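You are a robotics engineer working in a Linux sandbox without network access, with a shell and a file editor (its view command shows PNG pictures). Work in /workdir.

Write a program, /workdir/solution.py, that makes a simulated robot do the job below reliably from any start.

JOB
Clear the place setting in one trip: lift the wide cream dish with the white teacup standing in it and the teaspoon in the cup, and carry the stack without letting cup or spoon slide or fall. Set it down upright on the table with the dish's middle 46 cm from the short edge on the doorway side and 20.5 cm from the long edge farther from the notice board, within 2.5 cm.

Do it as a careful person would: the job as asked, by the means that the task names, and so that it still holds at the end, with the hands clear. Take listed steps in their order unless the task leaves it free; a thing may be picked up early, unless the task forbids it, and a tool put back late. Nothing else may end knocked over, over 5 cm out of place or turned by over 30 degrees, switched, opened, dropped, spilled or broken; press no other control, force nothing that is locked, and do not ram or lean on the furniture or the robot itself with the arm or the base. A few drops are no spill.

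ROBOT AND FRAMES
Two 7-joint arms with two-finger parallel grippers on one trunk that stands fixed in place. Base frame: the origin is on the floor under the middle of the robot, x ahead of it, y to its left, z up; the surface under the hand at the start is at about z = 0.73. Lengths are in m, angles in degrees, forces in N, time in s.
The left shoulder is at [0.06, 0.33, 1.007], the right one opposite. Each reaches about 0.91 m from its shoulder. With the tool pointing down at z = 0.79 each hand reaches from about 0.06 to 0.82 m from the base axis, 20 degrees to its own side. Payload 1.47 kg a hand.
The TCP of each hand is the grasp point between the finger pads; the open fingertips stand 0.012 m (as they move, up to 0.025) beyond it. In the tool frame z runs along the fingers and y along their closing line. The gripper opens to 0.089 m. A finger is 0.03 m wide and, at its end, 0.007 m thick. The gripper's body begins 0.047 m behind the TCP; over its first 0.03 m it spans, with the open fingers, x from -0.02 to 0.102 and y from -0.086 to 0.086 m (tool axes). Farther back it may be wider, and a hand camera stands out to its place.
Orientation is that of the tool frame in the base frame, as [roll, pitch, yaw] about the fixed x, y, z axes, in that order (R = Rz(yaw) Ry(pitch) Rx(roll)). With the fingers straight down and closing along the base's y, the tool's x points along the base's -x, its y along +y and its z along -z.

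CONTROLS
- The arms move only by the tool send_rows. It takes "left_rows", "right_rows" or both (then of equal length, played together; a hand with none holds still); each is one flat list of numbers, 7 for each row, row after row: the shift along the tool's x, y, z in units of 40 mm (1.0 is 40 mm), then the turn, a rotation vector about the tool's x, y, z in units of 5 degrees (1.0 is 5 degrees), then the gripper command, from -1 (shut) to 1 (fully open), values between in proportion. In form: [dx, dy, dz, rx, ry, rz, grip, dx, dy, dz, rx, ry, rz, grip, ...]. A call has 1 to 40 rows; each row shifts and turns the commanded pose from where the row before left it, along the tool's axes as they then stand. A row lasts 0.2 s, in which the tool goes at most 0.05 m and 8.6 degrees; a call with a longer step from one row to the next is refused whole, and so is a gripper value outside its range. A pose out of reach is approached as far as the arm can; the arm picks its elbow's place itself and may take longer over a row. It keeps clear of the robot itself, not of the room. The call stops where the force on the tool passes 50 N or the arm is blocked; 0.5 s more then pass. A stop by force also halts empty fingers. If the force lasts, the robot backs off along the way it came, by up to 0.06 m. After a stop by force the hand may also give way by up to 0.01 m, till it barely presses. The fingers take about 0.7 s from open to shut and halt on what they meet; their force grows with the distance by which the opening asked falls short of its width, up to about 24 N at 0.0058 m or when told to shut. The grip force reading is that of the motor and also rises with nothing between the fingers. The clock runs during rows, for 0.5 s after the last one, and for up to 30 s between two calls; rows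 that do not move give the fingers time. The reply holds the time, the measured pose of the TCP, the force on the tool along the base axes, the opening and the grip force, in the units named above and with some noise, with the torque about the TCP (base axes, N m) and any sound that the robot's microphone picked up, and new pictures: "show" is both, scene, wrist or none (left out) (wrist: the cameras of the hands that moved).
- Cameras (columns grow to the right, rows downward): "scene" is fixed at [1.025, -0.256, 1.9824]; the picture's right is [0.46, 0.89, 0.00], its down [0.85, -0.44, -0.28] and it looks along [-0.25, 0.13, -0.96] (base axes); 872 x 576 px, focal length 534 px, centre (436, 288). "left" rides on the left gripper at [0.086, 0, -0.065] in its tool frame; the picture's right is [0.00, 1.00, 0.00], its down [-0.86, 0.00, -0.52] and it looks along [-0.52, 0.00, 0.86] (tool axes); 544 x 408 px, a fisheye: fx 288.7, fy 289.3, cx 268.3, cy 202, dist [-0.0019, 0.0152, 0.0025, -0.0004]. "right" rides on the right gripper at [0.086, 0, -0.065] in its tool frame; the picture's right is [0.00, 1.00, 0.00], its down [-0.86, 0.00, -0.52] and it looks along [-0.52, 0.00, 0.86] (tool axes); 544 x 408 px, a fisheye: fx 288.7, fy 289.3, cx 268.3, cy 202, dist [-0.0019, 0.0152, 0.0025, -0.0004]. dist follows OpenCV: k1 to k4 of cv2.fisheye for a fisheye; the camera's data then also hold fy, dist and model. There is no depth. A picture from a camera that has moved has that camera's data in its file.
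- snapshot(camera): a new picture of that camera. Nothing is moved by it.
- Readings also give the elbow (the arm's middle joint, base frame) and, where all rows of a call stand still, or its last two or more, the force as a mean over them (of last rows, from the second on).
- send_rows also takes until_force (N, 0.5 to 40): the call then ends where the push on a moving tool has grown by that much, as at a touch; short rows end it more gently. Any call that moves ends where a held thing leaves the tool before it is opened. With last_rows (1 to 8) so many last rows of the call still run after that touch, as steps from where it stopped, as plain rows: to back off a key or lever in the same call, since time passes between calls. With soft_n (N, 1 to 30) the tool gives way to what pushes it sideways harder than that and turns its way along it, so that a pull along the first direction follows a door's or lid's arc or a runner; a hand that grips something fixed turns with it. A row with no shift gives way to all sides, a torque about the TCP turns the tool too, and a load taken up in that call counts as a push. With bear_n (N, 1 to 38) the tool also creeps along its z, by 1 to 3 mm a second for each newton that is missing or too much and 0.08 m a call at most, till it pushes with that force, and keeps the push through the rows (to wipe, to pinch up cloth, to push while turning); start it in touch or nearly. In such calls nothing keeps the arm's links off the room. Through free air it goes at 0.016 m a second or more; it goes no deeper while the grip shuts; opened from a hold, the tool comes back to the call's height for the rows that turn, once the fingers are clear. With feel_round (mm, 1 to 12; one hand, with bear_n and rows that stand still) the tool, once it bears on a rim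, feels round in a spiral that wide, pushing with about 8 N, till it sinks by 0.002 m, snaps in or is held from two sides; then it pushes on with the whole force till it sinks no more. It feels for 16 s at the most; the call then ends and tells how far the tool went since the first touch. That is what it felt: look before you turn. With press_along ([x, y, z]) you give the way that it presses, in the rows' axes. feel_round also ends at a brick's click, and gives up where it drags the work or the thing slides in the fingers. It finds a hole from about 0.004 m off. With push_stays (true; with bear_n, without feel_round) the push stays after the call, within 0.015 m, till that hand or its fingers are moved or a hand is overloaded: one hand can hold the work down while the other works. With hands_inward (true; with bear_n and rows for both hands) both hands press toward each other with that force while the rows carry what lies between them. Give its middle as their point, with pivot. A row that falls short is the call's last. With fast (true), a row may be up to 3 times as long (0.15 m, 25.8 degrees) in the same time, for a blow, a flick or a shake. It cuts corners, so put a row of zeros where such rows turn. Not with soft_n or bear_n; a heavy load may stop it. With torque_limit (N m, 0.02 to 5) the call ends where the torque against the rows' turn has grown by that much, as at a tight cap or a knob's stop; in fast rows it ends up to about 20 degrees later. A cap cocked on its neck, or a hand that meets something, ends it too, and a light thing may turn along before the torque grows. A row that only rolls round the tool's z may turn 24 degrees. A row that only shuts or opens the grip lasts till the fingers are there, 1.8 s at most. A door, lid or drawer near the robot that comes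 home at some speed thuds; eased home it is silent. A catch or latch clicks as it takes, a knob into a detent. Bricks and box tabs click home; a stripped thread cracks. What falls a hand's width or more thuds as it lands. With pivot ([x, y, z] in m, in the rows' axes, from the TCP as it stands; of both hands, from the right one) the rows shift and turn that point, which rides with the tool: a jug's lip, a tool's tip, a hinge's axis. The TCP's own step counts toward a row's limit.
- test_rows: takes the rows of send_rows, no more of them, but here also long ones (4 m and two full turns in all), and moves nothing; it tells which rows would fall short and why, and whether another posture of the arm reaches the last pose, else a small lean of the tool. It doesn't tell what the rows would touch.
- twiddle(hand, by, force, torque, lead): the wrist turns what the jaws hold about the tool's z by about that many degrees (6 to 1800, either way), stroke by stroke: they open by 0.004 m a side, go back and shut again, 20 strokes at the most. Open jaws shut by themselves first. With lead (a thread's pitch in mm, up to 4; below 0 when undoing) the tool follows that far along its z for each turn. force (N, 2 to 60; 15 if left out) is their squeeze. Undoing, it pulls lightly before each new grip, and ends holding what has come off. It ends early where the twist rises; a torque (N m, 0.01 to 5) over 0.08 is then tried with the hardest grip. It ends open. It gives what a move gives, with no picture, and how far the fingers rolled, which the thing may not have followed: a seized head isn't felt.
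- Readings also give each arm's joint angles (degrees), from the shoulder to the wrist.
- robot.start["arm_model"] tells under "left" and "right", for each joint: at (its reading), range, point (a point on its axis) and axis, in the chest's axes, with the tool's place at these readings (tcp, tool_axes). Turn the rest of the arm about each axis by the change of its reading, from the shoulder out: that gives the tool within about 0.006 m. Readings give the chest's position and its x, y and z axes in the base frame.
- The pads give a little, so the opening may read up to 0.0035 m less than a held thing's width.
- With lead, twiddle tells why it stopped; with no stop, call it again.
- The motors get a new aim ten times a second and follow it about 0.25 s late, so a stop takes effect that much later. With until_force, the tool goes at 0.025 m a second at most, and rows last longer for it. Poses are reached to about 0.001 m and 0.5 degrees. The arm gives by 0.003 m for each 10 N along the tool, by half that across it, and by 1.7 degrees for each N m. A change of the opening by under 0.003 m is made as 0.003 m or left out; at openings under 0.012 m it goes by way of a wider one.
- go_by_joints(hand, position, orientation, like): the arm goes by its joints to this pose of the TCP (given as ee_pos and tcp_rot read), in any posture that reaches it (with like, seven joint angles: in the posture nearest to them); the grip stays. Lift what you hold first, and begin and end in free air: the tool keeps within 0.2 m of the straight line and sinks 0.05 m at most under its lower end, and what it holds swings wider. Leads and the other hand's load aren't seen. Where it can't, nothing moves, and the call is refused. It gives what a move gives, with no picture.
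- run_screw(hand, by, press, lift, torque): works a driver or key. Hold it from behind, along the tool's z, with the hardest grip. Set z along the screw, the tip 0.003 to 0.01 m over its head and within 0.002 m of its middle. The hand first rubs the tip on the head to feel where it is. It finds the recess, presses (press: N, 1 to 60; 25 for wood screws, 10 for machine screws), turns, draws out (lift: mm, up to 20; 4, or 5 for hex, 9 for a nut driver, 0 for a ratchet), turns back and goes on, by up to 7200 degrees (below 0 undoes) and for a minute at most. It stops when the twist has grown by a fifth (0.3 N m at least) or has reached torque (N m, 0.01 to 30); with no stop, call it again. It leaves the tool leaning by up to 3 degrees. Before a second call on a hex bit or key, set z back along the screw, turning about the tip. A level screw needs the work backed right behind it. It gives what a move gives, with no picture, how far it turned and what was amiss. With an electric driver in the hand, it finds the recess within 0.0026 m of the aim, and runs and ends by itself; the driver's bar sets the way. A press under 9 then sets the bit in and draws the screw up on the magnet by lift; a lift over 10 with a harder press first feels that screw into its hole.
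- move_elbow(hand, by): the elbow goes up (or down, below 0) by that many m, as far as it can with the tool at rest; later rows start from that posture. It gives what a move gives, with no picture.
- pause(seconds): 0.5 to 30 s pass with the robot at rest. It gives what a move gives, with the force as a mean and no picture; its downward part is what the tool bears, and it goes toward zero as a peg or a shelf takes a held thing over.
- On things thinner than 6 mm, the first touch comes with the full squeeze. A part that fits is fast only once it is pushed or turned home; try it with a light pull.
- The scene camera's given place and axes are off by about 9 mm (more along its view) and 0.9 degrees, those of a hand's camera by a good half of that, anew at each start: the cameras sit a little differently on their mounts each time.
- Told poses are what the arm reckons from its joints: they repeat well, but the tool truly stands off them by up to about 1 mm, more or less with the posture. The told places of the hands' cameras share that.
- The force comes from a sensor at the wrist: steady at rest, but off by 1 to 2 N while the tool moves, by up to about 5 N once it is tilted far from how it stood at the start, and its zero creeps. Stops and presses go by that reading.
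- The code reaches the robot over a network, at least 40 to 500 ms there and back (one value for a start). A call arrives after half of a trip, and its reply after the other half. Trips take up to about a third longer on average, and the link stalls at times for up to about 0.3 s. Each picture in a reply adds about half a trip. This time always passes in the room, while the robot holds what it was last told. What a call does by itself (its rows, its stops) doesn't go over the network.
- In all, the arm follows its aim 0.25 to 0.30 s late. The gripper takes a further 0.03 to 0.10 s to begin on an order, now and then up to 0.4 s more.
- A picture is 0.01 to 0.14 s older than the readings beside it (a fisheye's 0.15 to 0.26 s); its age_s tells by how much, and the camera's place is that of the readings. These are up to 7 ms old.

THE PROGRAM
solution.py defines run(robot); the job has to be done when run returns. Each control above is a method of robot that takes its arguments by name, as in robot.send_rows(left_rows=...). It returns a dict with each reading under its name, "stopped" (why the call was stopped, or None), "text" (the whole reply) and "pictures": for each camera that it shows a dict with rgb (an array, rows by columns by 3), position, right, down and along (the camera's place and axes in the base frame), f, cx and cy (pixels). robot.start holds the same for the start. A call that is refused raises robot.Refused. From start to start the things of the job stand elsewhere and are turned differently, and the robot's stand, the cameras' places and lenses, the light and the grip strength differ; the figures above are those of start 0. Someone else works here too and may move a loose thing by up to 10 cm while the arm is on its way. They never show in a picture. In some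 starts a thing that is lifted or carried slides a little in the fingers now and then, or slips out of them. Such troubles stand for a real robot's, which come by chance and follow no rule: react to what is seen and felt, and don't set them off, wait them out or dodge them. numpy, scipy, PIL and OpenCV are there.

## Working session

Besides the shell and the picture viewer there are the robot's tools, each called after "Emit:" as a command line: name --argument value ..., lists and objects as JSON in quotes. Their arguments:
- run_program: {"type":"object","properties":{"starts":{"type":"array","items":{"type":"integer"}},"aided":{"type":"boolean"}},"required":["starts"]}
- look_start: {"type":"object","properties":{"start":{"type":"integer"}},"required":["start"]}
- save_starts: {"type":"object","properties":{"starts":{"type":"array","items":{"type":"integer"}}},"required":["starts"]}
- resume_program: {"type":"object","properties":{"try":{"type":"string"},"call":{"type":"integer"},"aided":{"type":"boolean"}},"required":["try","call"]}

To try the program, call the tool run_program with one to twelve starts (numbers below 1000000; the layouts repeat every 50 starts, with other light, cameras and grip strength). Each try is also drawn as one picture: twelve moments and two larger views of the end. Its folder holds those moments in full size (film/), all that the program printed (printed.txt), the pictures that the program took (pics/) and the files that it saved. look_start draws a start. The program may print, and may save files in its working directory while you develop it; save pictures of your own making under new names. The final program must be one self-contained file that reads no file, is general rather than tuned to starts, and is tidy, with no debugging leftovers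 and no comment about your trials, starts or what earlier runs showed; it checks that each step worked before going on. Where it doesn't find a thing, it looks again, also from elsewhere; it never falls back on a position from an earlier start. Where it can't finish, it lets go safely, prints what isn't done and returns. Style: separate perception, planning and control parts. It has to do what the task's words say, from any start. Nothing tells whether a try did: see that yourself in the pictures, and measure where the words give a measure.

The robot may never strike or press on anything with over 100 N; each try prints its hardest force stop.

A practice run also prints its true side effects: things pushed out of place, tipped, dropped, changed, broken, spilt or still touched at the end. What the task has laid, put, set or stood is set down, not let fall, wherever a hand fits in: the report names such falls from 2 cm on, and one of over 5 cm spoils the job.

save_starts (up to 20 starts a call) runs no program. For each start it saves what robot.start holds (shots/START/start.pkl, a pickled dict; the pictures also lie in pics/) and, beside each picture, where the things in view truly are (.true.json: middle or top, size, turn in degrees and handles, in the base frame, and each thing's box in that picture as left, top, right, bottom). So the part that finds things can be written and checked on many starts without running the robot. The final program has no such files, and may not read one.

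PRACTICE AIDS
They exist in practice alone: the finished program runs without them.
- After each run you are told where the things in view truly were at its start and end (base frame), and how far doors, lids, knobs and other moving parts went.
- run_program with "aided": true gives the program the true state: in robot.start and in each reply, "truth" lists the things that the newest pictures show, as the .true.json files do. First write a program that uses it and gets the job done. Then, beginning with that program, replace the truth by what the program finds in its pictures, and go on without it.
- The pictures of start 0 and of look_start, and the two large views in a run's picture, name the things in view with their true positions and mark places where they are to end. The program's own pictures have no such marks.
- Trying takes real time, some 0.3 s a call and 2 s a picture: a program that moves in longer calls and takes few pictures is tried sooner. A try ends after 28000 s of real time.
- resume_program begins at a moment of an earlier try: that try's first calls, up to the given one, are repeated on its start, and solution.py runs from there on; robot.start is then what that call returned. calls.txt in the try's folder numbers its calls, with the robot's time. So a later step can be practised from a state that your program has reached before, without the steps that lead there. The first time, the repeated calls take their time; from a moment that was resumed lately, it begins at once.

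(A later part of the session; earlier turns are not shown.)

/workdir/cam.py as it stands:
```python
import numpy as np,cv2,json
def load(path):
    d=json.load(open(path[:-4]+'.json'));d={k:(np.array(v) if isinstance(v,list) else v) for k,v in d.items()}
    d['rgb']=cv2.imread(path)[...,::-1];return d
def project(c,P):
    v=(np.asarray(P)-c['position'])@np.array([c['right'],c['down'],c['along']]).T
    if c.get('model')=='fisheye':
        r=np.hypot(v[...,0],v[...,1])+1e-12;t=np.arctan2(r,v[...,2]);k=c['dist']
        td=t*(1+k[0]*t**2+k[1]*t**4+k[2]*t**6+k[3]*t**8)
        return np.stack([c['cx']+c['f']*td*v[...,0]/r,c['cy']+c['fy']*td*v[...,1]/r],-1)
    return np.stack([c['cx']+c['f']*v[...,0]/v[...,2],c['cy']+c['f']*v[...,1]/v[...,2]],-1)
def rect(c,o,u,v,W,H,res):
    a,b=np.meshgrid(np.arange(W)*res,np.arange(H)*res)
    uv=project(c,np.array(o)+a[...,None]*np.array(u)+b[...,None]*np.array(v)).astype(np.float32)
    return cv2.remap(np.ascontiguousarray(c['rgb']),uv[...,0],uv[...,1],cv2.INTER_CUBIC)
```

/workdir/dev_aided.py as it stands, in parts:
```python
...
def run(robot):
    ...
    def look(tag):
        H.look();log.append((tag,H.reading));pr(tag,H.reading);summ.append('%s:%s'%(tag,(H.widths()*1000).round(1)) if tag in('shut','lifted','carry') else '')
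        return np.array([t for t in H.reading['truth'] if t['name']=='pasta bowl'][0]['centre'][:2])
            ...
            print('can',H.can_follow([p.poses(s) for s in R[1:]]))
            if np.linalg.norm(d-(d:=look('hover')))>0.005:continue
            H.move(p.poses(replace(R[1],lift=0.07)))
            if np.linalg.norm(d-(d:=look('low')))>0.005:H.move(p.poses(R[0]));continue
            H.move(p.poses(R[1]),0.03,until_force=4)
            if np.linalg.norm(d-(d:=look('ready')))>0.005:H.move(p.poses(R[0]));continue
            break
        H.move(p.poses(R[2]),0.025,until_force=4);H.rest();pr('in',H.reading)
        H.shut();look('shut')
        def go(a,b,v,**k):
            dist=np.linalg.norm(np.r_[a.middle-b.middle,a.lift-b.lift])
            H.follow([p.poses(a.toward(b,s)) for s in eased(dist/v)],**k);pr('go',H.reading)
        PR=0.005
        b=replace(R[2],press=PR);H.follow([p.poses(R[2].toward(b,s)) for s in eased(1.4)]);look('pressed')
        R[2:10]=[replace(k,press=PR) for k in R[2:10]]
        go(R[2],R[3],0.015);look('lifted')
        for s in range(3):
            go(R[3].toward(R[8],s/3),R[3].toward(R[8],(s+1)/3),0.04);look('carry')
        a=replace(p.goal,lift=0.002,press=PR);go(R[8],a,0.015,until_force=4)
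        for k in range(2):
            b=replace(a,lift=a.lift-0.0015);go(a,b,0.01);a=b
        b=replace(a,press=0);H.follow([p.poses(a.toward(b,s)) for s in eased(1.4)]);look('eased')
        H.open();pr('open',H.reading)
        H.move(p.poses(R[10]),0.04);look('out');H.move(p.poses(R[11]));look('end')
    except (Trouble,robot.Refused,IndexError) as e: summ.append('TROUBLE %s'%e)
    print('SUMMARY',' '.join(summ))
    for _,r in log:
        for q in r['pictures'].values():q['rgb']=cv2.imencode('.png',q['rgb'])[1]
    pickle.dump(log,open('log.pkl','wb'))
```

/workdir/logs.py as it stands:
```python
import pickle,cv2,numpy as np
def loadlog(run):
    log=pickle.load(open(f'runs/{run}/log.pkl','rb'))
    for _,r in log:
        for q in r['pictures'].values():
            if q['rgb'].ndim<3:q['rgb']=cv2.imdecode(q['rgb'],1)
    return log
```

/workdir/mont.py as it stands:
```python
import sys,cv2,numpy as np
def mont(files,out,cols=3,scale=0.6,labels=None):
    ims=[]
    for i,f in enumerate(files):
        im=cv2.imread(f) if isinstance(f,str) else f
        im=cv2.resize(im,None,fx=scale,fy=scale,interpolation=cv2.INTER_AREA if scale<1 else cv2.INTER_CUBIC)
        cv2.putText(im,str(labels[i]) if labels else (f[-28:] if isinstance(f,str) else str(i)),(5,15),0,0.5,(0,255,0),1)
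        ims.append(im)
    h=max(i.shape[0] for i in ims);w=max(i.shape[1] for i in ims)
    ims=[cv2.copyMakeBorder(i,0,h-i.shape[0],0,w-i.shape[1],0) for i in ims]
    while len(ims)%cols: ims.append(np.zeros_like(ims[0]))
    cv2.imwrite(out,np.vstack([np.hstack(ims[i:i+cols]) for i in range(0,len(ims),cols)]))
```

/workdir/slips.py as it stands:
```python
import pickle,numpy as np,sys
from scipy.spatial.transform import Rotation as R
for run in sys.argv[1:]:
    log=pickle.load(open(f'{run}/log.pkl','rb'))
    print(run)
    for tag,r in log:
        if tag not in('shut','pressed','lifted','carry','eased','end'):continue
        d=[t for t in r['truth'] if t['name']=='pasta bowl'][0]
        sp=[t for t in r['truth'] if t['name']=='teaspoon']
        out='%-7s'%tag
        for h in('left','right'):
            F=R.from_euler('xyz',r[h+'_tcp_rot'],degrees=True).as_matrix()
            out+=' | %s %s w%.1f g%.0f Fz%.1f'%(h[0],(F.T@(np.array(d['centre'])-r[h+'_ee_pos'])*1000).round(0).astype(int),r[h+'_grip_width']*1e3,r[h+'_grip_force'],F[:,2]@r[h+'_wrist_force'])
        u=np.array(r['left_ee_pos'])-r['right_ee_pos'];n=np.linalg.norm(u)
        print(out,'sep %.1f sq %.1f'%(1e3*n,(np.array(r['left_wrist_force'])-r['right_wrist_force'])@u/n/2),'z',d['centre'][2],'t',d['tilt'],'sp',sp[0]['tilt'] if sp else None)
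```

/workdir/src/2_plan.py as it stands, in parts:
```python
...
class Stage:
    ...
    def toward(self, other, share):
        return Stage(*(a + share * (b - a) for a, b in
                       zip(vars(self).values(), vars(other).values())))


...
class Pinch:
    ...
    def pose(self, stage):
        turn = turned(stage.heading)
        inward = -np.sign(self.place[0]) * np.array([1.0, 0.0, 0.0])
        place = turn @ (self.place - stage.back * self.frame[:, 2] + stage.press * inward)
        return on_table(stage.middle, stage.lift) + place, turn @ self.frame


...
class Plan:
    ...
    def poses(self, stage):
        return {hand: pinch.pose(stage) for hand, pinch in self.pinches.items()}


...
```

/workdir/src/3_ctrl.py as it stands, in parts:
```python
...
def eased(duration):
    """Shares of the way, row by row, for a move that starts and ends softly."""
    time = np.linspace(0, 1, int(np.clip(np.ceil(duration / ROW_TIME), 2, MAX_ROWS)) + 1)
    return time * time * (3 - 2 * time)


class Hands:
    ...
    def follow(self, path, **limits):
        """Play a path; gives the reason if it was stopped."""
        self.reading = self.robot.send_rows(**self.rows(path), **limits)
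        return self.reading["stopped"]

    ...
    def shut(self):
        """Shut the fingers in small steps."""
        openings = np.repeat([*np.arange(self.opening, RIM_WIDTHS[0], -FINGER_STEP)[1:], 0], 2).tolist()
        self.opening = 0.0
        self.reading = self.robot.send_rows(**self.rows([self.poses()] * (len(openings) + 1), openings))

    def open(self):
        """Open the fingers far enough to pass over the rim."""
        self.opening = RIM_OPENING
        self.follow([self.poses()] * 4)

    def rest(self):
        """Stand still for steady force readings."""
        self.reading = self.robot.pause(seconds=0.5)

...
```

```bash
cd /workdir && python slips.py runs/015_start{4,12,17,50}
```

```text
runs/015_start4
shut    | l [  1  30 111] w10.0 g21 Fz-1.1 | r [ -1 -30 111] w10.4 g18 Fz-1.1 sep 223.3 sq -0.1 z 0.752 t 0 sp 48
pressed | l [  1  30 111] w10.0 g20 Fz-5.2 | r [ -1 -31 111] w10.4 g19 Fz-7.2 sep 223.3 sq 5.2 z 0.752 t 0 sp 48
lifted  | l [  1  30 111] w10.0 g20 Fz-2.0 | r [ -2 -34 109] w11.2 g22 Fz-1.6 sep 223.1 sq 4.1 z 0.787 t 1 sp 48
carry   | l [  2  30 111] w10.0 g22 Fz-4.4 | r [ -1 -36 114] w8.4 g22 Fz-4.4 sep 228.3 sq 7.1 z 0.787 t 1 sp 44
carry   | l [  1  30 111] w10.0 g22 Fz-5.1 | r [ -2 -35 115] w8.4 g22 Fz-4.4 sep 228.9 sq 7.5 z 0.787 t 1 sp 44
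carry   | l [  0  31 112] w10.0 g22 Fz-5.2 | r [ -2 -33 116] w8.0 g22 Fz-5.0 sep 228.8 sq 7.9 z 0.787 t 0 sp 44
eased   | l [  1  29 112] w9.6 g22 Fz1.7 | r [ -2 -31 117] w7.6 g22 Fz2.3 sep 229.0 sq -5.1 z 0.752 t 0 sp 43
end     | l [   2 -116  247] w32.8 g0 Fz0.2 | r [  1 113 254] w33.2 g0 Fz-0.1 sep 318.2 sq 0.1 z 0.752 t 0 sp 43
runs/015_start12
shut    | l [  0  30 111] w10.1 g21 Fz-1.0 | r [  1  30 111] w10.5 g28 Fz-1.7 sep 223.3 sq 0.4 z 0.752 t 0 sp 48
pressed | l [  0  31 111] w10.5 g21 Fz-5.6 | r [  1  30 111] w10.5 g28 Fz-10.7 sep 223.4 sq 7.8 z 0.752 t 0 sp 48
lifted  | l [  0  30 112] w10.1 g21 Fz-5.3 | r [  2  34 112] w10.1 g28 Fz-6.4 sep 225.5 sq 8.9 z 0.788 t 1 sp 43
carry   | l [  0  30 111] w10.1 g21 Fz-6.1 | r [  2  34 115] w8.8 g28 Fz-6.7 sep 227.6 sq 9.4 z 0.788 t 1 sp 43
carry   | l [  1  29 111] w10.1 g28 Fz-8.7 | r [  1  35 117] w7.7 g28 Fz-7.2 sep 229.4 sq 10.4 z 0.788 t 1 sp 43
carry   | l [  1  30 111] w10.1 g28 Fz-8.1 | r [  0  34 116] w7.7 g27 Fz-6.4 sep 229.7 sq 9.8 z 0.788 t 1 sp 43
eased   | l [  2  29 111] w9.5 g28 Fz2.1 | r [  0  32 117] w7.3 g28 Fz4.2 sep 230.2 sq -5.5 z 0.753 t 0 sp 43
end     | l [   2 -116  246] w32.5 g0 Fz0.8 | r [  -4 -111  255] w33.3 g0 Fz0.1 sep 318.2 sq -0.4 z 0.752 t 0 sp 43
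runs/015_start17
shut    | l [-43  35 104] w11.1 g18 Fz-0.1 | r [  0  30 111] w10.0 g27 Fz1.8 sep 226.9 sq -0.2 z 0.753 t 0 sp 48
pressed | l [-43  36 104] w11.1 g18 Fz-5.4 | r [  0  30 111] w10.0 g27 Fz-6.0 sep 226.8 sq 7.6 z 0.753 t 0 sp 48
lifted  | l [-43  35 105] w11.1 g28 Fz-3.8 | r [  1  30 112] w10.0 g27 Fz-3.7 sep 227.1 sq 7.1 z 0.789 t 1 sp 47
carry   | l [-43  37 109] w9.2 g28 Fz-4.8 | r [  2  31 111] w10.0 g28 Fz-4.1 sep 230.9 sq 8.1 z 0.788 t 1 sp 43
carry   | l [-43  37 108] w9.2 g28 Fz-4.7 | r [  1  30 112] w10.0 g28 Fz-3.8 sep 230.9 sq 7.8 z 0.788 t 1 sp 43
carry   | l [-43  38 108] w9.6 g28 Fz-4.9 | r [  0  30 112] w9.6 g28 Fz-4.5 sep 231.0 sq 8.2 z 0.788 t 1 sp 43
eased   | l [-44  34 110] w8.9 g28 Fz1.1 | r [  0  27 112] w9.2 g28 Fz8.2 sep 231.4 sq -7.3 z 0.752 t 0 sp 43
end     | l [ -74 -108  244] w32.9 g0 Fz0.8 | r [   1 -115  250] w33.3 g0 Fz2.6 sep 318.2 sq -1.7 z 0.752 t 0 sp 43
runs/015_start50
shut    | l [  0  30 112] w9.6 g28 Fz-2.5 | r [ -1  30 111] w9.9 g28 Fz-1.0 sep 224.0 sq 0.9 z 0.752 t 0 sp 48
pressed | l [  0  30 112] w9.6 g28 Fz-6.7 | r [ -1  30 111] w9.9 g28 Fz-8.7 sep 224.0 sq 7.1 z 0.752 t 0 sp 48
lifted  | l [  1  29 112] w9.1 g28 Fz-4.2 | r [ -1  32 111] w10.4 g28 Fz-3.0 sep 224.1 sq 6.1 z 0.788 t 1 sp 48
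carry   | l [  0  30 112] w9.6 g28 Fz-3.7 | r [  0  30 112] w9.9 g28 Fz-2.6 sep 224.3 sq 5.4 z 0.788 t 0 sp 48
carry   | l [  0  31 111] w9.6 g28 Fz-3.9 | r [  0  30 111] w9.9 g28 Fz-2.6 sep 224.2 sq 5.6 z 0.789 t 1 sp 48
carry   | l [  1  32 111] w9.9 g28 Fz-6.8 | r [  2  31 116] w8.3 g28 Fz-4.6 sep 228.5 sq 8.3 z 0.788 t 1 sp 48
eased   | l [  1  29 113] w9.1 g28 Fz0.3 | r [  2  29 116] w7.5 g28 Fz2.6 sep 229.0 sq -4.5 z 0.752 t 0 sp 48
end     | l [   0 -116  248] w33.3 g0 Fz-1.1 | r [  -3 -113  253] w32.8 g0 Fz0.4 sep 319.2 sq 0.4 z 0.752 t 0 sp 48
```

```bash
cd /workdir && python - <<'E'
s=open('dev_aided.py').read()
s=s.replace("""        PR=0.005
        b=replace(R[2],press=PR);H.follow([p.poses(R[2].toward(b,s)) for s in eased(1.4)]);look('pressed')
""","""        PR=0.005
        def sq():
            u=H.pose('left')[0]-H.pose('right')[0];u/=np.linalg.norm(u)
            return (np.array(H.reading['left_wrist_force'])-H.reading['right_wrist_force'])@u/2
        s0=sq()
        b=replace(R[2],press=PR);H.follow([p.poses(R[2].toward(b,s)) for s in eased(1.4)]);H.rest()
        k=(sq()-s0)/PR;PR=float(np.clip((11-(s0-sq0))/k,0.005,0.011));summ.append('PR%.4f'%PR)
        c=replace(R[2],press=PR);H.follow([p.poses(b.toward(c,s)) for s in eased(1.4)]);look('pressed')
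""")
s=s.replace("        H.shut();look('shut')","        u=H.pose('left')[0]-H.pose('right')[0];u/=np.linalg.norm(u);sq0=(np.array(H.reading['left_wrist_force'])-H.reading['right_wrist_force'])@u/2\n        H.shut();look('shut')")
open('dev_aided.py','w').write(s)
E
cat src/0_head.py src/2_plan.py src/3_ctrl.py dev_aided.py > solution.py && python -c "import solution"
```

```text
(no output)
```

Emit:
run_program --starts '[4,12,17,50,6,9]' --aided true

```text
start 4: the program ran to its end; ended at 76 s after 33 calls; force stops 0; side effects: none; picture: runs/016_start4/film.png
truly, at the start (base frame, m): pasta bowl middle [0.686, 0.18, 0.752], turned -90.0 degrees; canteen table top top [0.705, 0.0, 0.73], turned -90.0 degrees; teaspoon middle [0.648, 0.18, 0.795], turned 0.0 degrees; teacup middle [0.686, 0.168, 0.767], turned -90.0 degrees; mug middle [0.55, -0.42, 0.777], turned 82.0 degrees
truly, at the end (base frame, m): pasta bowl middle [0.531, -0.138, 0.752], turned -112.0 degrees; canteen table top top [0.705, 0.0, 0.73], turned -90.0 degrees; teacup middle [0.526, -0.149, 0.767], turned -112.0 degrees; teaspoon middle [0.502, -0.126, 0.791], turned -22.0 degrees; mug middle [0.55, -0.42, 0.777], turned 82.0 degrees; tea towel middle [0.83, -0.199, 0.731], its own corners [[0.651, -0.386, 0.731], [0.951, -0.42, 0.731], [1.001, -0.021, 0.731], [0.702, 0.014, 0.731]], 100% lying open
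plan [85. 61.] [(0, -1), (0, -1)]
can True
SUMMARY     shut:[10.4 10.4] PR0.0101  lifted:[10.4 10.8] carry:[ 9.6 11.2] carry:[ 9.6 10.8] carry:[ 9.6 10.4]  TROUBLE the left hand did not get where it was sent

start 12: the program ran to its end; ended at 80 s after 36 calls; force stops 0; side effects: none; picture: runs/016_start12/film.png
truly, at the start (base frame, m): pasta bowl middle [0.514, 0.18, 0.752], turned -90.0 degrees; canteen table top top [0.705, 0.0, 0.73], turned -90.0 degrees; teaspoon middle [0.476, 0.18, 0.795], turned 0.0 degrees; teacup middle [0.514, 0.168, 0.767], turned -90.0 degrees; mug middle [0.55, -0.42, 0.777], turned 82.0 degrees
truly, at the end (base frame, m): pasta bowl middle [0.531, -0.146, 0.752], turned -93.0 degrees; canteen table top top [0.705, 0.0, 0.73], turned -90.0 degrees; teaspoon middle [0.5, -0.144, 0.791], turned -3.0 degrees; teacup middle [0.53, -0.158, 0.767], turned -93.0 degrees; mug middle [0.55, -0.42, 0.777], turned 82.0 degrees; tea towel middle [0.83, -0.199, 0.731], its own corners [[0.651, -0.386, 0.731], [0.951, -0.421, 0.731], [1.001, -0.021, 0.731], [0.702, 0.013, 0.731]], 100% lying open
plan [65. 61.] [(0, -1), (0, 1)]
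can True
SUMMARY     shut:[10.1 10.5] PR0.0063  lifted:[10.1 10.9] carry:[ 8.4 10.5] carry:[ 8.4 10.9] carry:[ 8.4 10.9]

start 17: the program ran to its end; ended at 85 s after 33 calls; force stops 0; side effects: none; picture: runs/016_start17/film.png
truly, at the start (base frame, m): pasta bowl middle [0.65, 0.262, 0.752], turned -90.0 degrees; canteen table top top [0.755, 0.05, 0.73], turned -90.0 degrees; mug middle [0.6, -0.37, 0.777], turned 82.0 degrees; teaspoon middle [0.613, 0.262, 0.795], turned 0.0 degrees; teacup middle [0.65, 0.25, 0.767], turned -90.0 degrees
truly, at the end (base frame, m): pasta bowl middle [0.585, -0.093, 0.752], turned -105.0 degrees; canteen table top top [0.755, 0.05, 0.73], turned -90.0 degrees; teaspoon middle [0.555, -0.085, 0.791], turned -14.0 degrees; teacup middle [0.582, -0.105, 0.767], turned -105.0 degrees; mug middle [0.6, -0.37, 0.777], turned 82.0 degrees; tea towel middle [0.88, -0.149, 0.731], its own corners [[0.701, -0.336, 0.731], [1.001, -0.371, 0.731], [1.051, 0.029, 0.731], [0.752, 0.063, 0.731]], 100% lying open
plan [75. 61.] [(-19, -1), (0, 1)]
can True
SUMMARY     shut:[10.7 10.4] PR0.0069  lifted:[10.4 11.1] carry:[ 8.5 10.4] carry:[ 8.5 10. ] carry:[ 8.5 10. ]  TROUBLE the left hand did not get where it was sent

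start 50: the program ran to its end; ended at 84 s after 36 calls; force stops 0; side effects: none; picture: runs/016_start50/film.png
truly, at the start (base frame, m): pasta bowl middle [0.612, 0.18, 0.752], turned -90.0 degrees; canteen table top top [0.655, 0.0, 0.73], turned -90.0 degrees; teaspoon middle [0.574, 0.18, 0.795], turned 0.0 degrees; teacup middle [0.612, 0.168, 0.767], turned -90.0 degrees; mug middle [0.5, -0.42, 0.777], turned 82.0 degrees
truly, at the end (base frame, m): pasta bowl middle [0.484, -0.135, 0.752], turned -98.0 degrees; canteen table top top [0.655, 0.0, 0.73], turned -90.0 degrees; teaspoon middle [0.453, -0.132, 0.791], turned -7.0 degrees; mug middle [0.5, -0.42, 0.777], turned 82.0 degrees; teacup middle [0.482, -0.147, 0.767], turned -98.0 degrees; tea towel middle [0.78, -0.199, 0.731], its own corners [[0.601, -0.386, 0.731], [0.901, -0.421, 0.731], [0.951, -0.021, 0.731], [0.652, 0.013, 0.731]], 100% lying open
plan [75. 69.] [(0, -1), (0, 1)]
can True
SUMMARY     shut:[9.9 9.9] PR0.0074  lifted:[9.9 9.1] carry:[9.6 6.8] carry:[9.6 8.1] carry:[9.9 7.5]

start 6: the program ran to its end; ended at 75 s after 33 calls; force stops 0; side effects: none; picture: runs/016_start6/film.png
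truly, at the start (base frame, m): pasta bowl middle [0.709, 0.13, 0.752], turned -90.0 degrees; canteen table top top [0.755, -0.05, 0.73], turned -90.0 degrees; mug middle [0.6, -0.47, 0.777], turned 82.0 degrees; teaspoon middle [0.671, 0.13, 0.795], turned 0.0 degrees; teacup middle [0.709, 0.118, 0.767], turned -90.0 degrees; tea towel middle [0.88, -0.249, 0.731], its own corners [[0.701, -0.436, 0.731], [1.001, -0.471, 0.731], [1.051, -0.071, 0.731], [0.752, -0.037, 0.731]], 100% lying open
truly, at the end (base frame, m): pasta bowl middle [0.586, -0.186, 0.752], turned -112.0 degrees; canteen table top top [0.755, -0.05, 0.73], turned -90.0 degrees; teaspoon middle [0.551, -0.173, 0.794], turned -21.0 degrees; teacup middle [0.581, -0.198, 0.767], turned -112.0 degrees; mug middle [0.6, -0.47, 0.777], turned 82.0 degrees; tea towel middle [0.88, -0.249, 0.731], its own corners [[0.701, -0.436, 0.731], [1.001, -0.471, 0.731], [1.051, -0.071, 0.731], [0.752, -0.037, 0.731]], 100% lying open
plan [75. 53.] [(-19, 1), (0, -1)]
can True
SUMMARY     shut:[10.8 10.4] PR0.0089  lifted:[10.4 11.2] carry:[10.4 11.2] carry:[10.4 10.4] carry:[10.4  8.8]  TROUBLE the left hand did not get where it was sent

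start 9: the program ran to its end; ended at 74 s after 36 calls; force stops 0; side effects: none; picture: runs/016_start9/film.png
truly, at the start (base frame, m): pasta bowl middle [0.531, 0.13, 0.752], turned -90.0 degrees; canteen table top top [0.705, -0.05, 0.73], turned -90.0 degrees; teaspoon middle [0.493, 0.13, 0.795], turned 0.0 degrees; teacup middle [0.531, 0.118, 0.767], turned -90.0 degrees; mug middle [0.55, -0.47, 0.777], turned 82.0 degrees
truly, at the end (base frame, m): pasta bowl middle [0.536, -0.186, 0.752], turned -104.0 degrees; canteen table top top [0.705, -0.05, 0.73], turned -90.0 degrees; teaspoon middle [0.5, -0.177, 0.794], turned -14.0 degrees; teacup middle [0.533, -0.198, 0.767], turned -104.0 degrees; mug middle [0.55, -0.47, 0.777], turned 82.0 degrees; tea towel middle [0.83, -0.249, 0.731], its own corners [[0.651, -0.436, 0.731], [0.951, -0.471, 0.731], [1.001, -0.071, 0.731], [0.702, -0.037, 0.731]], 100% lying open
plan [75. 61.] [(0, -1), (0, 1)]
can True
SUMMARY     shut:[ 9.5 10. ] PR0.0069  lifted:[ 9.5 10.4] carry:[9.5 9.2] carry:[9.5 8.8] carry:[9.5 8.8]
```

```bash
cd /workdir && python slips.py runs/016_start{4,12,17,50,6,9} | grep -v '^end'
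```

```text
runs/016_start4
shut    | l [  1  30 111] w10.4 g20 Fz-0.8 | r [  0 -30 111] w10.4 g20 Fz-1.2 sep 223.3 sq -0.2 z 0.752 t 0 sp 48
pressed | l [  1  31 111] w10.4 g20 Fz-10.1 | r [  0 -31 111] w10.4 g20 Fz-14.1 sep 223.0 sq 11.7 z 0.752 t 0 sp 48
lifted  | l [  2  30 111] w10.4 g22 Fz-5.2 | r [ -3 -32 110] w10.8 g21 Fz-6.4 sep 222.7 sq 8.7 z 0.786 t 1 sp 48
carry   | l [  2  29 110] w9.6 g22 Fz-6.0 | r [ -3 -35 110] w11.2 g22 Fz-7.8 sep 222.6 sq 8.7 z 0.787 t 1 sp 48
carry   | l [ -3  32 112] w9.6 g22 Fz-7.4 | r [ -3 -32 110] w10.8 g22 Fz-8.0 sep 223.7 sq 10.9 z 0.787 t 0 sp 44
carry   | l [ -4  32 111] w9.6 g22 Fz-8.5 | r [ -5 -31 111] w10.4 g22 Fz-8.4 sep 224.1 sq 11.8 z 0.788 t 1 sp 44
eased   | l [ -3  28 113] w8.8 g22 Fz8.1 | r [ -4 -29 112] w9.6 g22 Fz11.6 sep 224.8 sq -12.1 z 0.752 t 0 sp 43
runs/016_start12
shut    | l [  0  30 111] w10.1 g28 Fz0.3 | r [  1  31 110] w10.5 g18 Fz-0.8 sep 223.1 sq -0.4 z 0.753 t 0 sp 48
pressed | l [  1  30 111] w10.1 g28 Fz-8.6 | r [  1  30 110] w10.5 g18 Fz-11.3 sep 222.9 sq 10.5 z 0.752 t 0 sp 48
lifted  | l [  1  30 110] w10.1 g28 Fz-6.0 | r [  1  32 110] w10.9 g18 Fz-6.0 sep 223.0 sq 9.0 z 0.79 t 0 sp 48
carry   | l [ -1  32 115] w8.4 g28 Fz-8.2 | r [  2  32 110] w10.5 g18 Fz-8.4 sep 227.6 sq 11.7 z 0.789 t 0 sp 48
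carry   | l [ -1  33 115] w8.4 g28 Fz-6.1 | r [  0  29 109] w10.9 g20 Fz-5.9 sep 225.3 sq 8.8 z 0.789 t 1 sp 47
carry   | l [ -1  33 115] w8.4 g28 Fz-5.9 | r [  0  29 108] w10.9 g19 Fz-5.9 sep 225.0 sq 8.7 z 0.789 t 1 sp 47
eased   | l [ -1  36 121] w5.6 g27 Fz6.6 | r [  1  24 110] w9.5 g28 Fz4.8 sep 231.7 sq -4.5 z 0.761 t 2 sp 48
runs/016_start17
shut    | l [-45  35 104] w10.7 g18 Fz-1.6 | r [  0  31 110] w10.4 g19 Fz2.3 sep 226.9 sq -0.5 z 0.753 t 0 sp 48
pressed | l [-45  35 105] w11.1 g18 Fz-7.2 | r [  1  31 111] w10.4 g19 Fz-8.5 sep 226.7 sq 9.6 z 0.752 t 0 sp 48
lifted  | l [-45  35 105] w10.4 g28 Fz-5.1 | r [  2  31 109] w11.1 g28 Fz-3.7 sep 225.9 sq 8.1 z 0.789 t 0 sp 47
carry   | l [-45  41 110] w8.5 g28 Fz-6.4 | r [  1  28 109] w10.4 g28 Fz-6.7 sep 231.2 sq 10.6 z 0.788 t 1 sp 43
carry   | l [-45  41 109] w8.5 g28 Fz-5.8 | r [  1  28 110] w10.0 g28 Fz-6.2 sep 231.3 sq 9.7 z 0.789 t 2 sp 43
carry   | l [-45  41 109] w8.5 g28 Fz-5.8 | r [  1  27 111] w10.0 g28 Fz-6.0 sep 231.4 sq 9.5 z 0.788 t 2 sp 43
eased   | l [-46  38 111] w7.8 g28 Fz3.0 | r [  0  26 110] w9.6 g27 Fz10.7 sep 232.3 sq -9.3 z 0.754 t 1 sp 43
runs/016_start50
shut    | l [  0  30 111] w9.9 g18 Fz-2.5 | r [  0  31 112] w9.9 g28 Fz-1.4 sep 223.6 sq 1.0 z 0.752 t 0 sp 48
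pressed | l [  1  30 111] w9.9 g18 Fz-9.6 | r [  0  30 111] w9.9 g28 Fz-13.9 sep 223.3 sq 11.2 z 0.752 t 0 sp 48
lifted  | l [  1  31 110] w9.9 g18 Fz-7.8 | r [  5  34 114] w9.1 g28 Fz-7.6 sep 227.1 sq 10.9 z 0.787 t 1 sp 48
carry   | l [ -3  28 111] w9.6 g28 Fz-10.1 | r [  7  37 119] w6.8 g28 Fz-8.3 sep 231.0 sq 12.5 z 0.786 t 2 sp 44
carry   | l [ -4  29 111] w9.6 g27 Fz-9.6 | r [  5  34 115] w8.1 g28 Fz-6.8 sep 228.2 sq 11.4 z 0.788 t 1 sp 44
carry   | l [ -3  30 111] w9.9 g28 Fz-10.2 | r [  4  32 116] w7.5 g28 Fz-7.3 sep 227.9 sq 12.0 z 0.788 t 1 sp 44
eased   | l [ -3  27 111] w9.1 g26 Fz4.0 | r [  4  30 117] w7.3 g28 Fz9.4 sep 228.5 sq -9.5 z 0.752 t 0 sp 43
runs/016_start6
shut    | l [ 44 -33 104] w10.8 g28 Fz2.4 | r [ -1 -31 110] w10.4 g28 Fz-0.6 sep 225.8 sq -1.8 z 0.753 t 0 sp 48
pressed | l [ 44 -34 105] w10.8 g28 Fz-5.1 | r [ -2 -31 110] w10.4 g28 Fz-13.9 sep 225.7 sq 9.9 z 0.753 t 0 sp 48
lifted  | l [ 44 -33 106] w10.4 g28 Fz-2.7 | r [ -1 -33 109] w11.2 g28 Fz-7.5 sep 226.0 sq 8.8 z 0.788 t 1 sp 47
carry   | l [ 44 -32 105] w10.4 g28 Fz-2.8 | r [ -2 -34 109] w11.2 g28 Fz-6.5 sep 225.8 sq 8.1 z 0.789 t 1 sp 47
carry   | l [ 44 -33 105] w10.4 g28 Fz-4.6 | r [ -3 -35 111] w10.4 g28 Fz-7.5 sep 227.9 sq 9.5 z 0.789 t 1 sp 47
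carry   | l [ 44 -32 105] w10.4 g28 Fz-7.1 | r [ -4 -36 115] w8.8 g28 Fz-8.6 sep 231.5 sq 11.4 z 0.789 t 2 sp 47
eased   | l [ 44 -31 106] w9.9 g28 Fz7.6 | r [ -3 -32 116] w7.6 g28 Fz7.6 sep 232.3 sq -10.2 z 0.753 t 1 sp 47
runs/016_start9
shut    | l [ -1  30 112] w9.5 g22 Fz-2.6 | r [ -1  31 112] w10.0 g22 Fz-1.5 sep 224.8 sq 0.9 z 0.752 t 0 sp 48
pressed | l [  0  31 111] w9.5 g22 Fz-9.4 | r [ -1  32 111] w10.0 g21 Fz-12.6 sep 224.9 sq 10.4 z 0.753 t 0 sp 48
lifted  | l [  0  30 112] w9.5 g22 Fz-6.0 | r [ -1  33 110] w10.4 g22 Fz-5.3 sep 224.7 sq 8.4 z 0.788 t 1 sp 48
carry   | l [ -1  30 112] w9.5 g21 Fz-8.5 | r [  3  36 114] w9.2 g18 Fz-6.4 sep 228.8 sq 10.5 z 0.788 t 1 sp 48
carry   | l [ -1  31 112] w9.5 g22 Fz-9.0 | r [  2  35 114] w8.8 g18 Fz-6.5 sep 228.9 sq 10.8 z 0.788 t 1 sp 48
carry   | l [ -2  31 111] w9.5 g23 Fz-8.9 | r [  2  35 115] w8.8 g17 Fz-5.9 sep 228.8 sq 10.4 z 0.788 t 0 sp 48
eased   | l [ -2  30 112] w9.2 g21 Fz3.2 | r [  1  33 116] w8.3 g16 Fz6.0 sep 229.3 sq -7.2 z 0.753 t 0 sp 48
```

```bash
cd /workdir && python - <<'E'
from logs import *
from cam import *
from mont import mont
import pickle
for s in range(20):
    st=pickle.load(open(f'shots/{s}/start.pkl','rb'))
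    print(s,st['left_ee_pos'],st['left_tcp_rot'],st['right_ee_pos'],st['right_tcp_rot'],st['chest position'])
ims=[];lab=[]
for run in ['014_start9','014_start10','014_start13','014_start17','014_start64','014_start19']:
    r=loadlog(run)[1][1]
    tab=np.array([t for t in r['truth'] if 'table' in t['name']][0]['top'])
    c=tab+[-0.375,-0.6,0]
    im=rect(r['pictures']['right'],c+[-0.05,-0.05,0],[0,1,0],[1,0,0],500,400,0.0005)[...,::-1].copy()
    im=cv2.convertScaleAbs(im,alpha=1.5)
    cv2.line(im,(100,100),(100,160),(0,255,0));cv2.line(im,(100,100),(160,100),(0,255,0))
    ims.append(im);lab.append(run)
mont(ims,'v/a.png',3,1,lab)
E
```

```text
0 [0.4232, 0.1878, 1.0058] [-180.0, 0.0, -180.0] [0.5829, -0.2575, 0.996] [-180.0, 0.1, 179.9] [0.0002, 0.0, 1.0068]
1 [0.4051, 0.2236, 1.0587] [-180.0, 0.1, 180.0] [0.4438, -0.1308, 1.0233] [180.0, 0.2, -179.6] [-0.0, 0.0001, 1.0069]
2 [0.4339, 0.1623, 1.0363] [-179.9, -0.1, -179.7] [0.4285, -0.174, 1.0195] [180.0, 0.0, -180.0] [0.0001, -0.0001, 1.0069]
3 [0.4802, 0.2341, 1.0096] [-180.0, 0.1, -180.0] [0.3726, -0.1202, 1.0766] [-180.0, 0.0, 180.0] [0.0001, -0.0001, 1.007]
4 [0.413, 0.2081, 1.0709] [180.0, 0.0, -180.0] [0.4437, -0.1316, 1.0622] [180.0, 0.0, -180.0] [0.0, -0.0001, 1.007]
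5 [0.4097, 0.2152, 1.0555] [180.0, 0.0, -180.0] [0.4331, -0.1629, 1.0084] [180.0, 0.0, 180.0] [-0.0002, 0.0001, 1.0071]
6 [0.4288, 0.1744, 1.0185] [-180.0, 0.0, 180.0] [0.5481, -0.27, 0.9996] [-180.0, 0.0, -180.0] [0.0001, 0.0001, 1.0071]
7 [0.3647, 0.1431, 1.0804] [-180.0, 0.0, 180.0] [0.5377, -0.2053, 0.9879] [-180.0, 0.0, 180.0] [-0.0001, -0.0001, 1.0072]
8 [0.4092, 0.2165, 1.0265] [-180.0, 0.0, 180.0] [0.4389, -0.1455, 1.0533] [180.0, -0.1, -180.0] [0.0, 0.0001, 1.007]
9 [0.4434, 0.1304, 1.0196] [179.9, -0.1, 179.9] [0.4124, -0.2099, 1.0845] [179.9, 0.1, 179.9] [-0.0001, -0.0001, 1.0069]
10 [0.4151, 0.2038, 1.0557] [-180.0, 0.0, 179.9] [0.4454, -0.1262, 0.9777] [180.0, 0.0, 180.0] [-0.0001, 0.0001, 1.0069]
11 [0.4095, 0.2162, 1.0487] [-180.0, 0.0, -180.0] [0.4468, -0.1208, 1.0416] [180.0, 0.0, 180.0] [-0.0001, 0.0, 1.0071]
12 [0.4069, 0.2203, 1.0853] [-179.9, 0.0, 180.0] [0.4401, -0.1436, 1.0106] [180.0, 0.0, 179.9] [-0.0001, 0.0, 1.007]
13 [0.4277, 0.1765, 1.0593] [180.0, 0.0, 179.9] [0.4374, -0.1516, 1.0323] [-179.9, 0.0, 180.0] [-0.0001, 0.0003, 1.0069]
14 [0.4546, 0.3028, 1.033] [-180.0, 0.0, 180.0] [0.4495, -0.1098, 0.9926] [-180.0, -0.1, -180.0] [-0.0, -0.0001, 1.0069]
15 [0.4695, 0.2122, 0.9818] [-179.8, 0.0, -179.8] [0.4268, -0.1796, 1.0461] [-180.0, 0.1, -180.0] [-0.0001, 0.0001, 1.0071]
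16 [0.4336, 0.1622, 1.0597] [180.0, 0.0, -180.0] [0.4361, -0.1541, 1.0511] [-180.0, 0.0, 180.0] [0.0, 0.0001, 1.0069]
17 [0.4149, 0.205, 1.0852] [180.0, 0.0, -180.0] [0.4631, -0.1617, 0.9967] [180.0, 0.0, 179.8] [-0.0, -0.0, 1.0071]
18 [0.4269, 0.1786, 1.0386] [-180.0, 0.0, 180.0] [0.4071, -0.2209, 1.0714] [-180.0, -0.1, 179.8] [0.0, -0.0001, 1.0069]
19 [0.4844, 0.2046, 0.9797] [-180.0, 0.0, 179.9] [0.436, -0.156, 1.0624] [-180.0, 0.1, 179.9] [0.0, -0.0, 1.0068]
```

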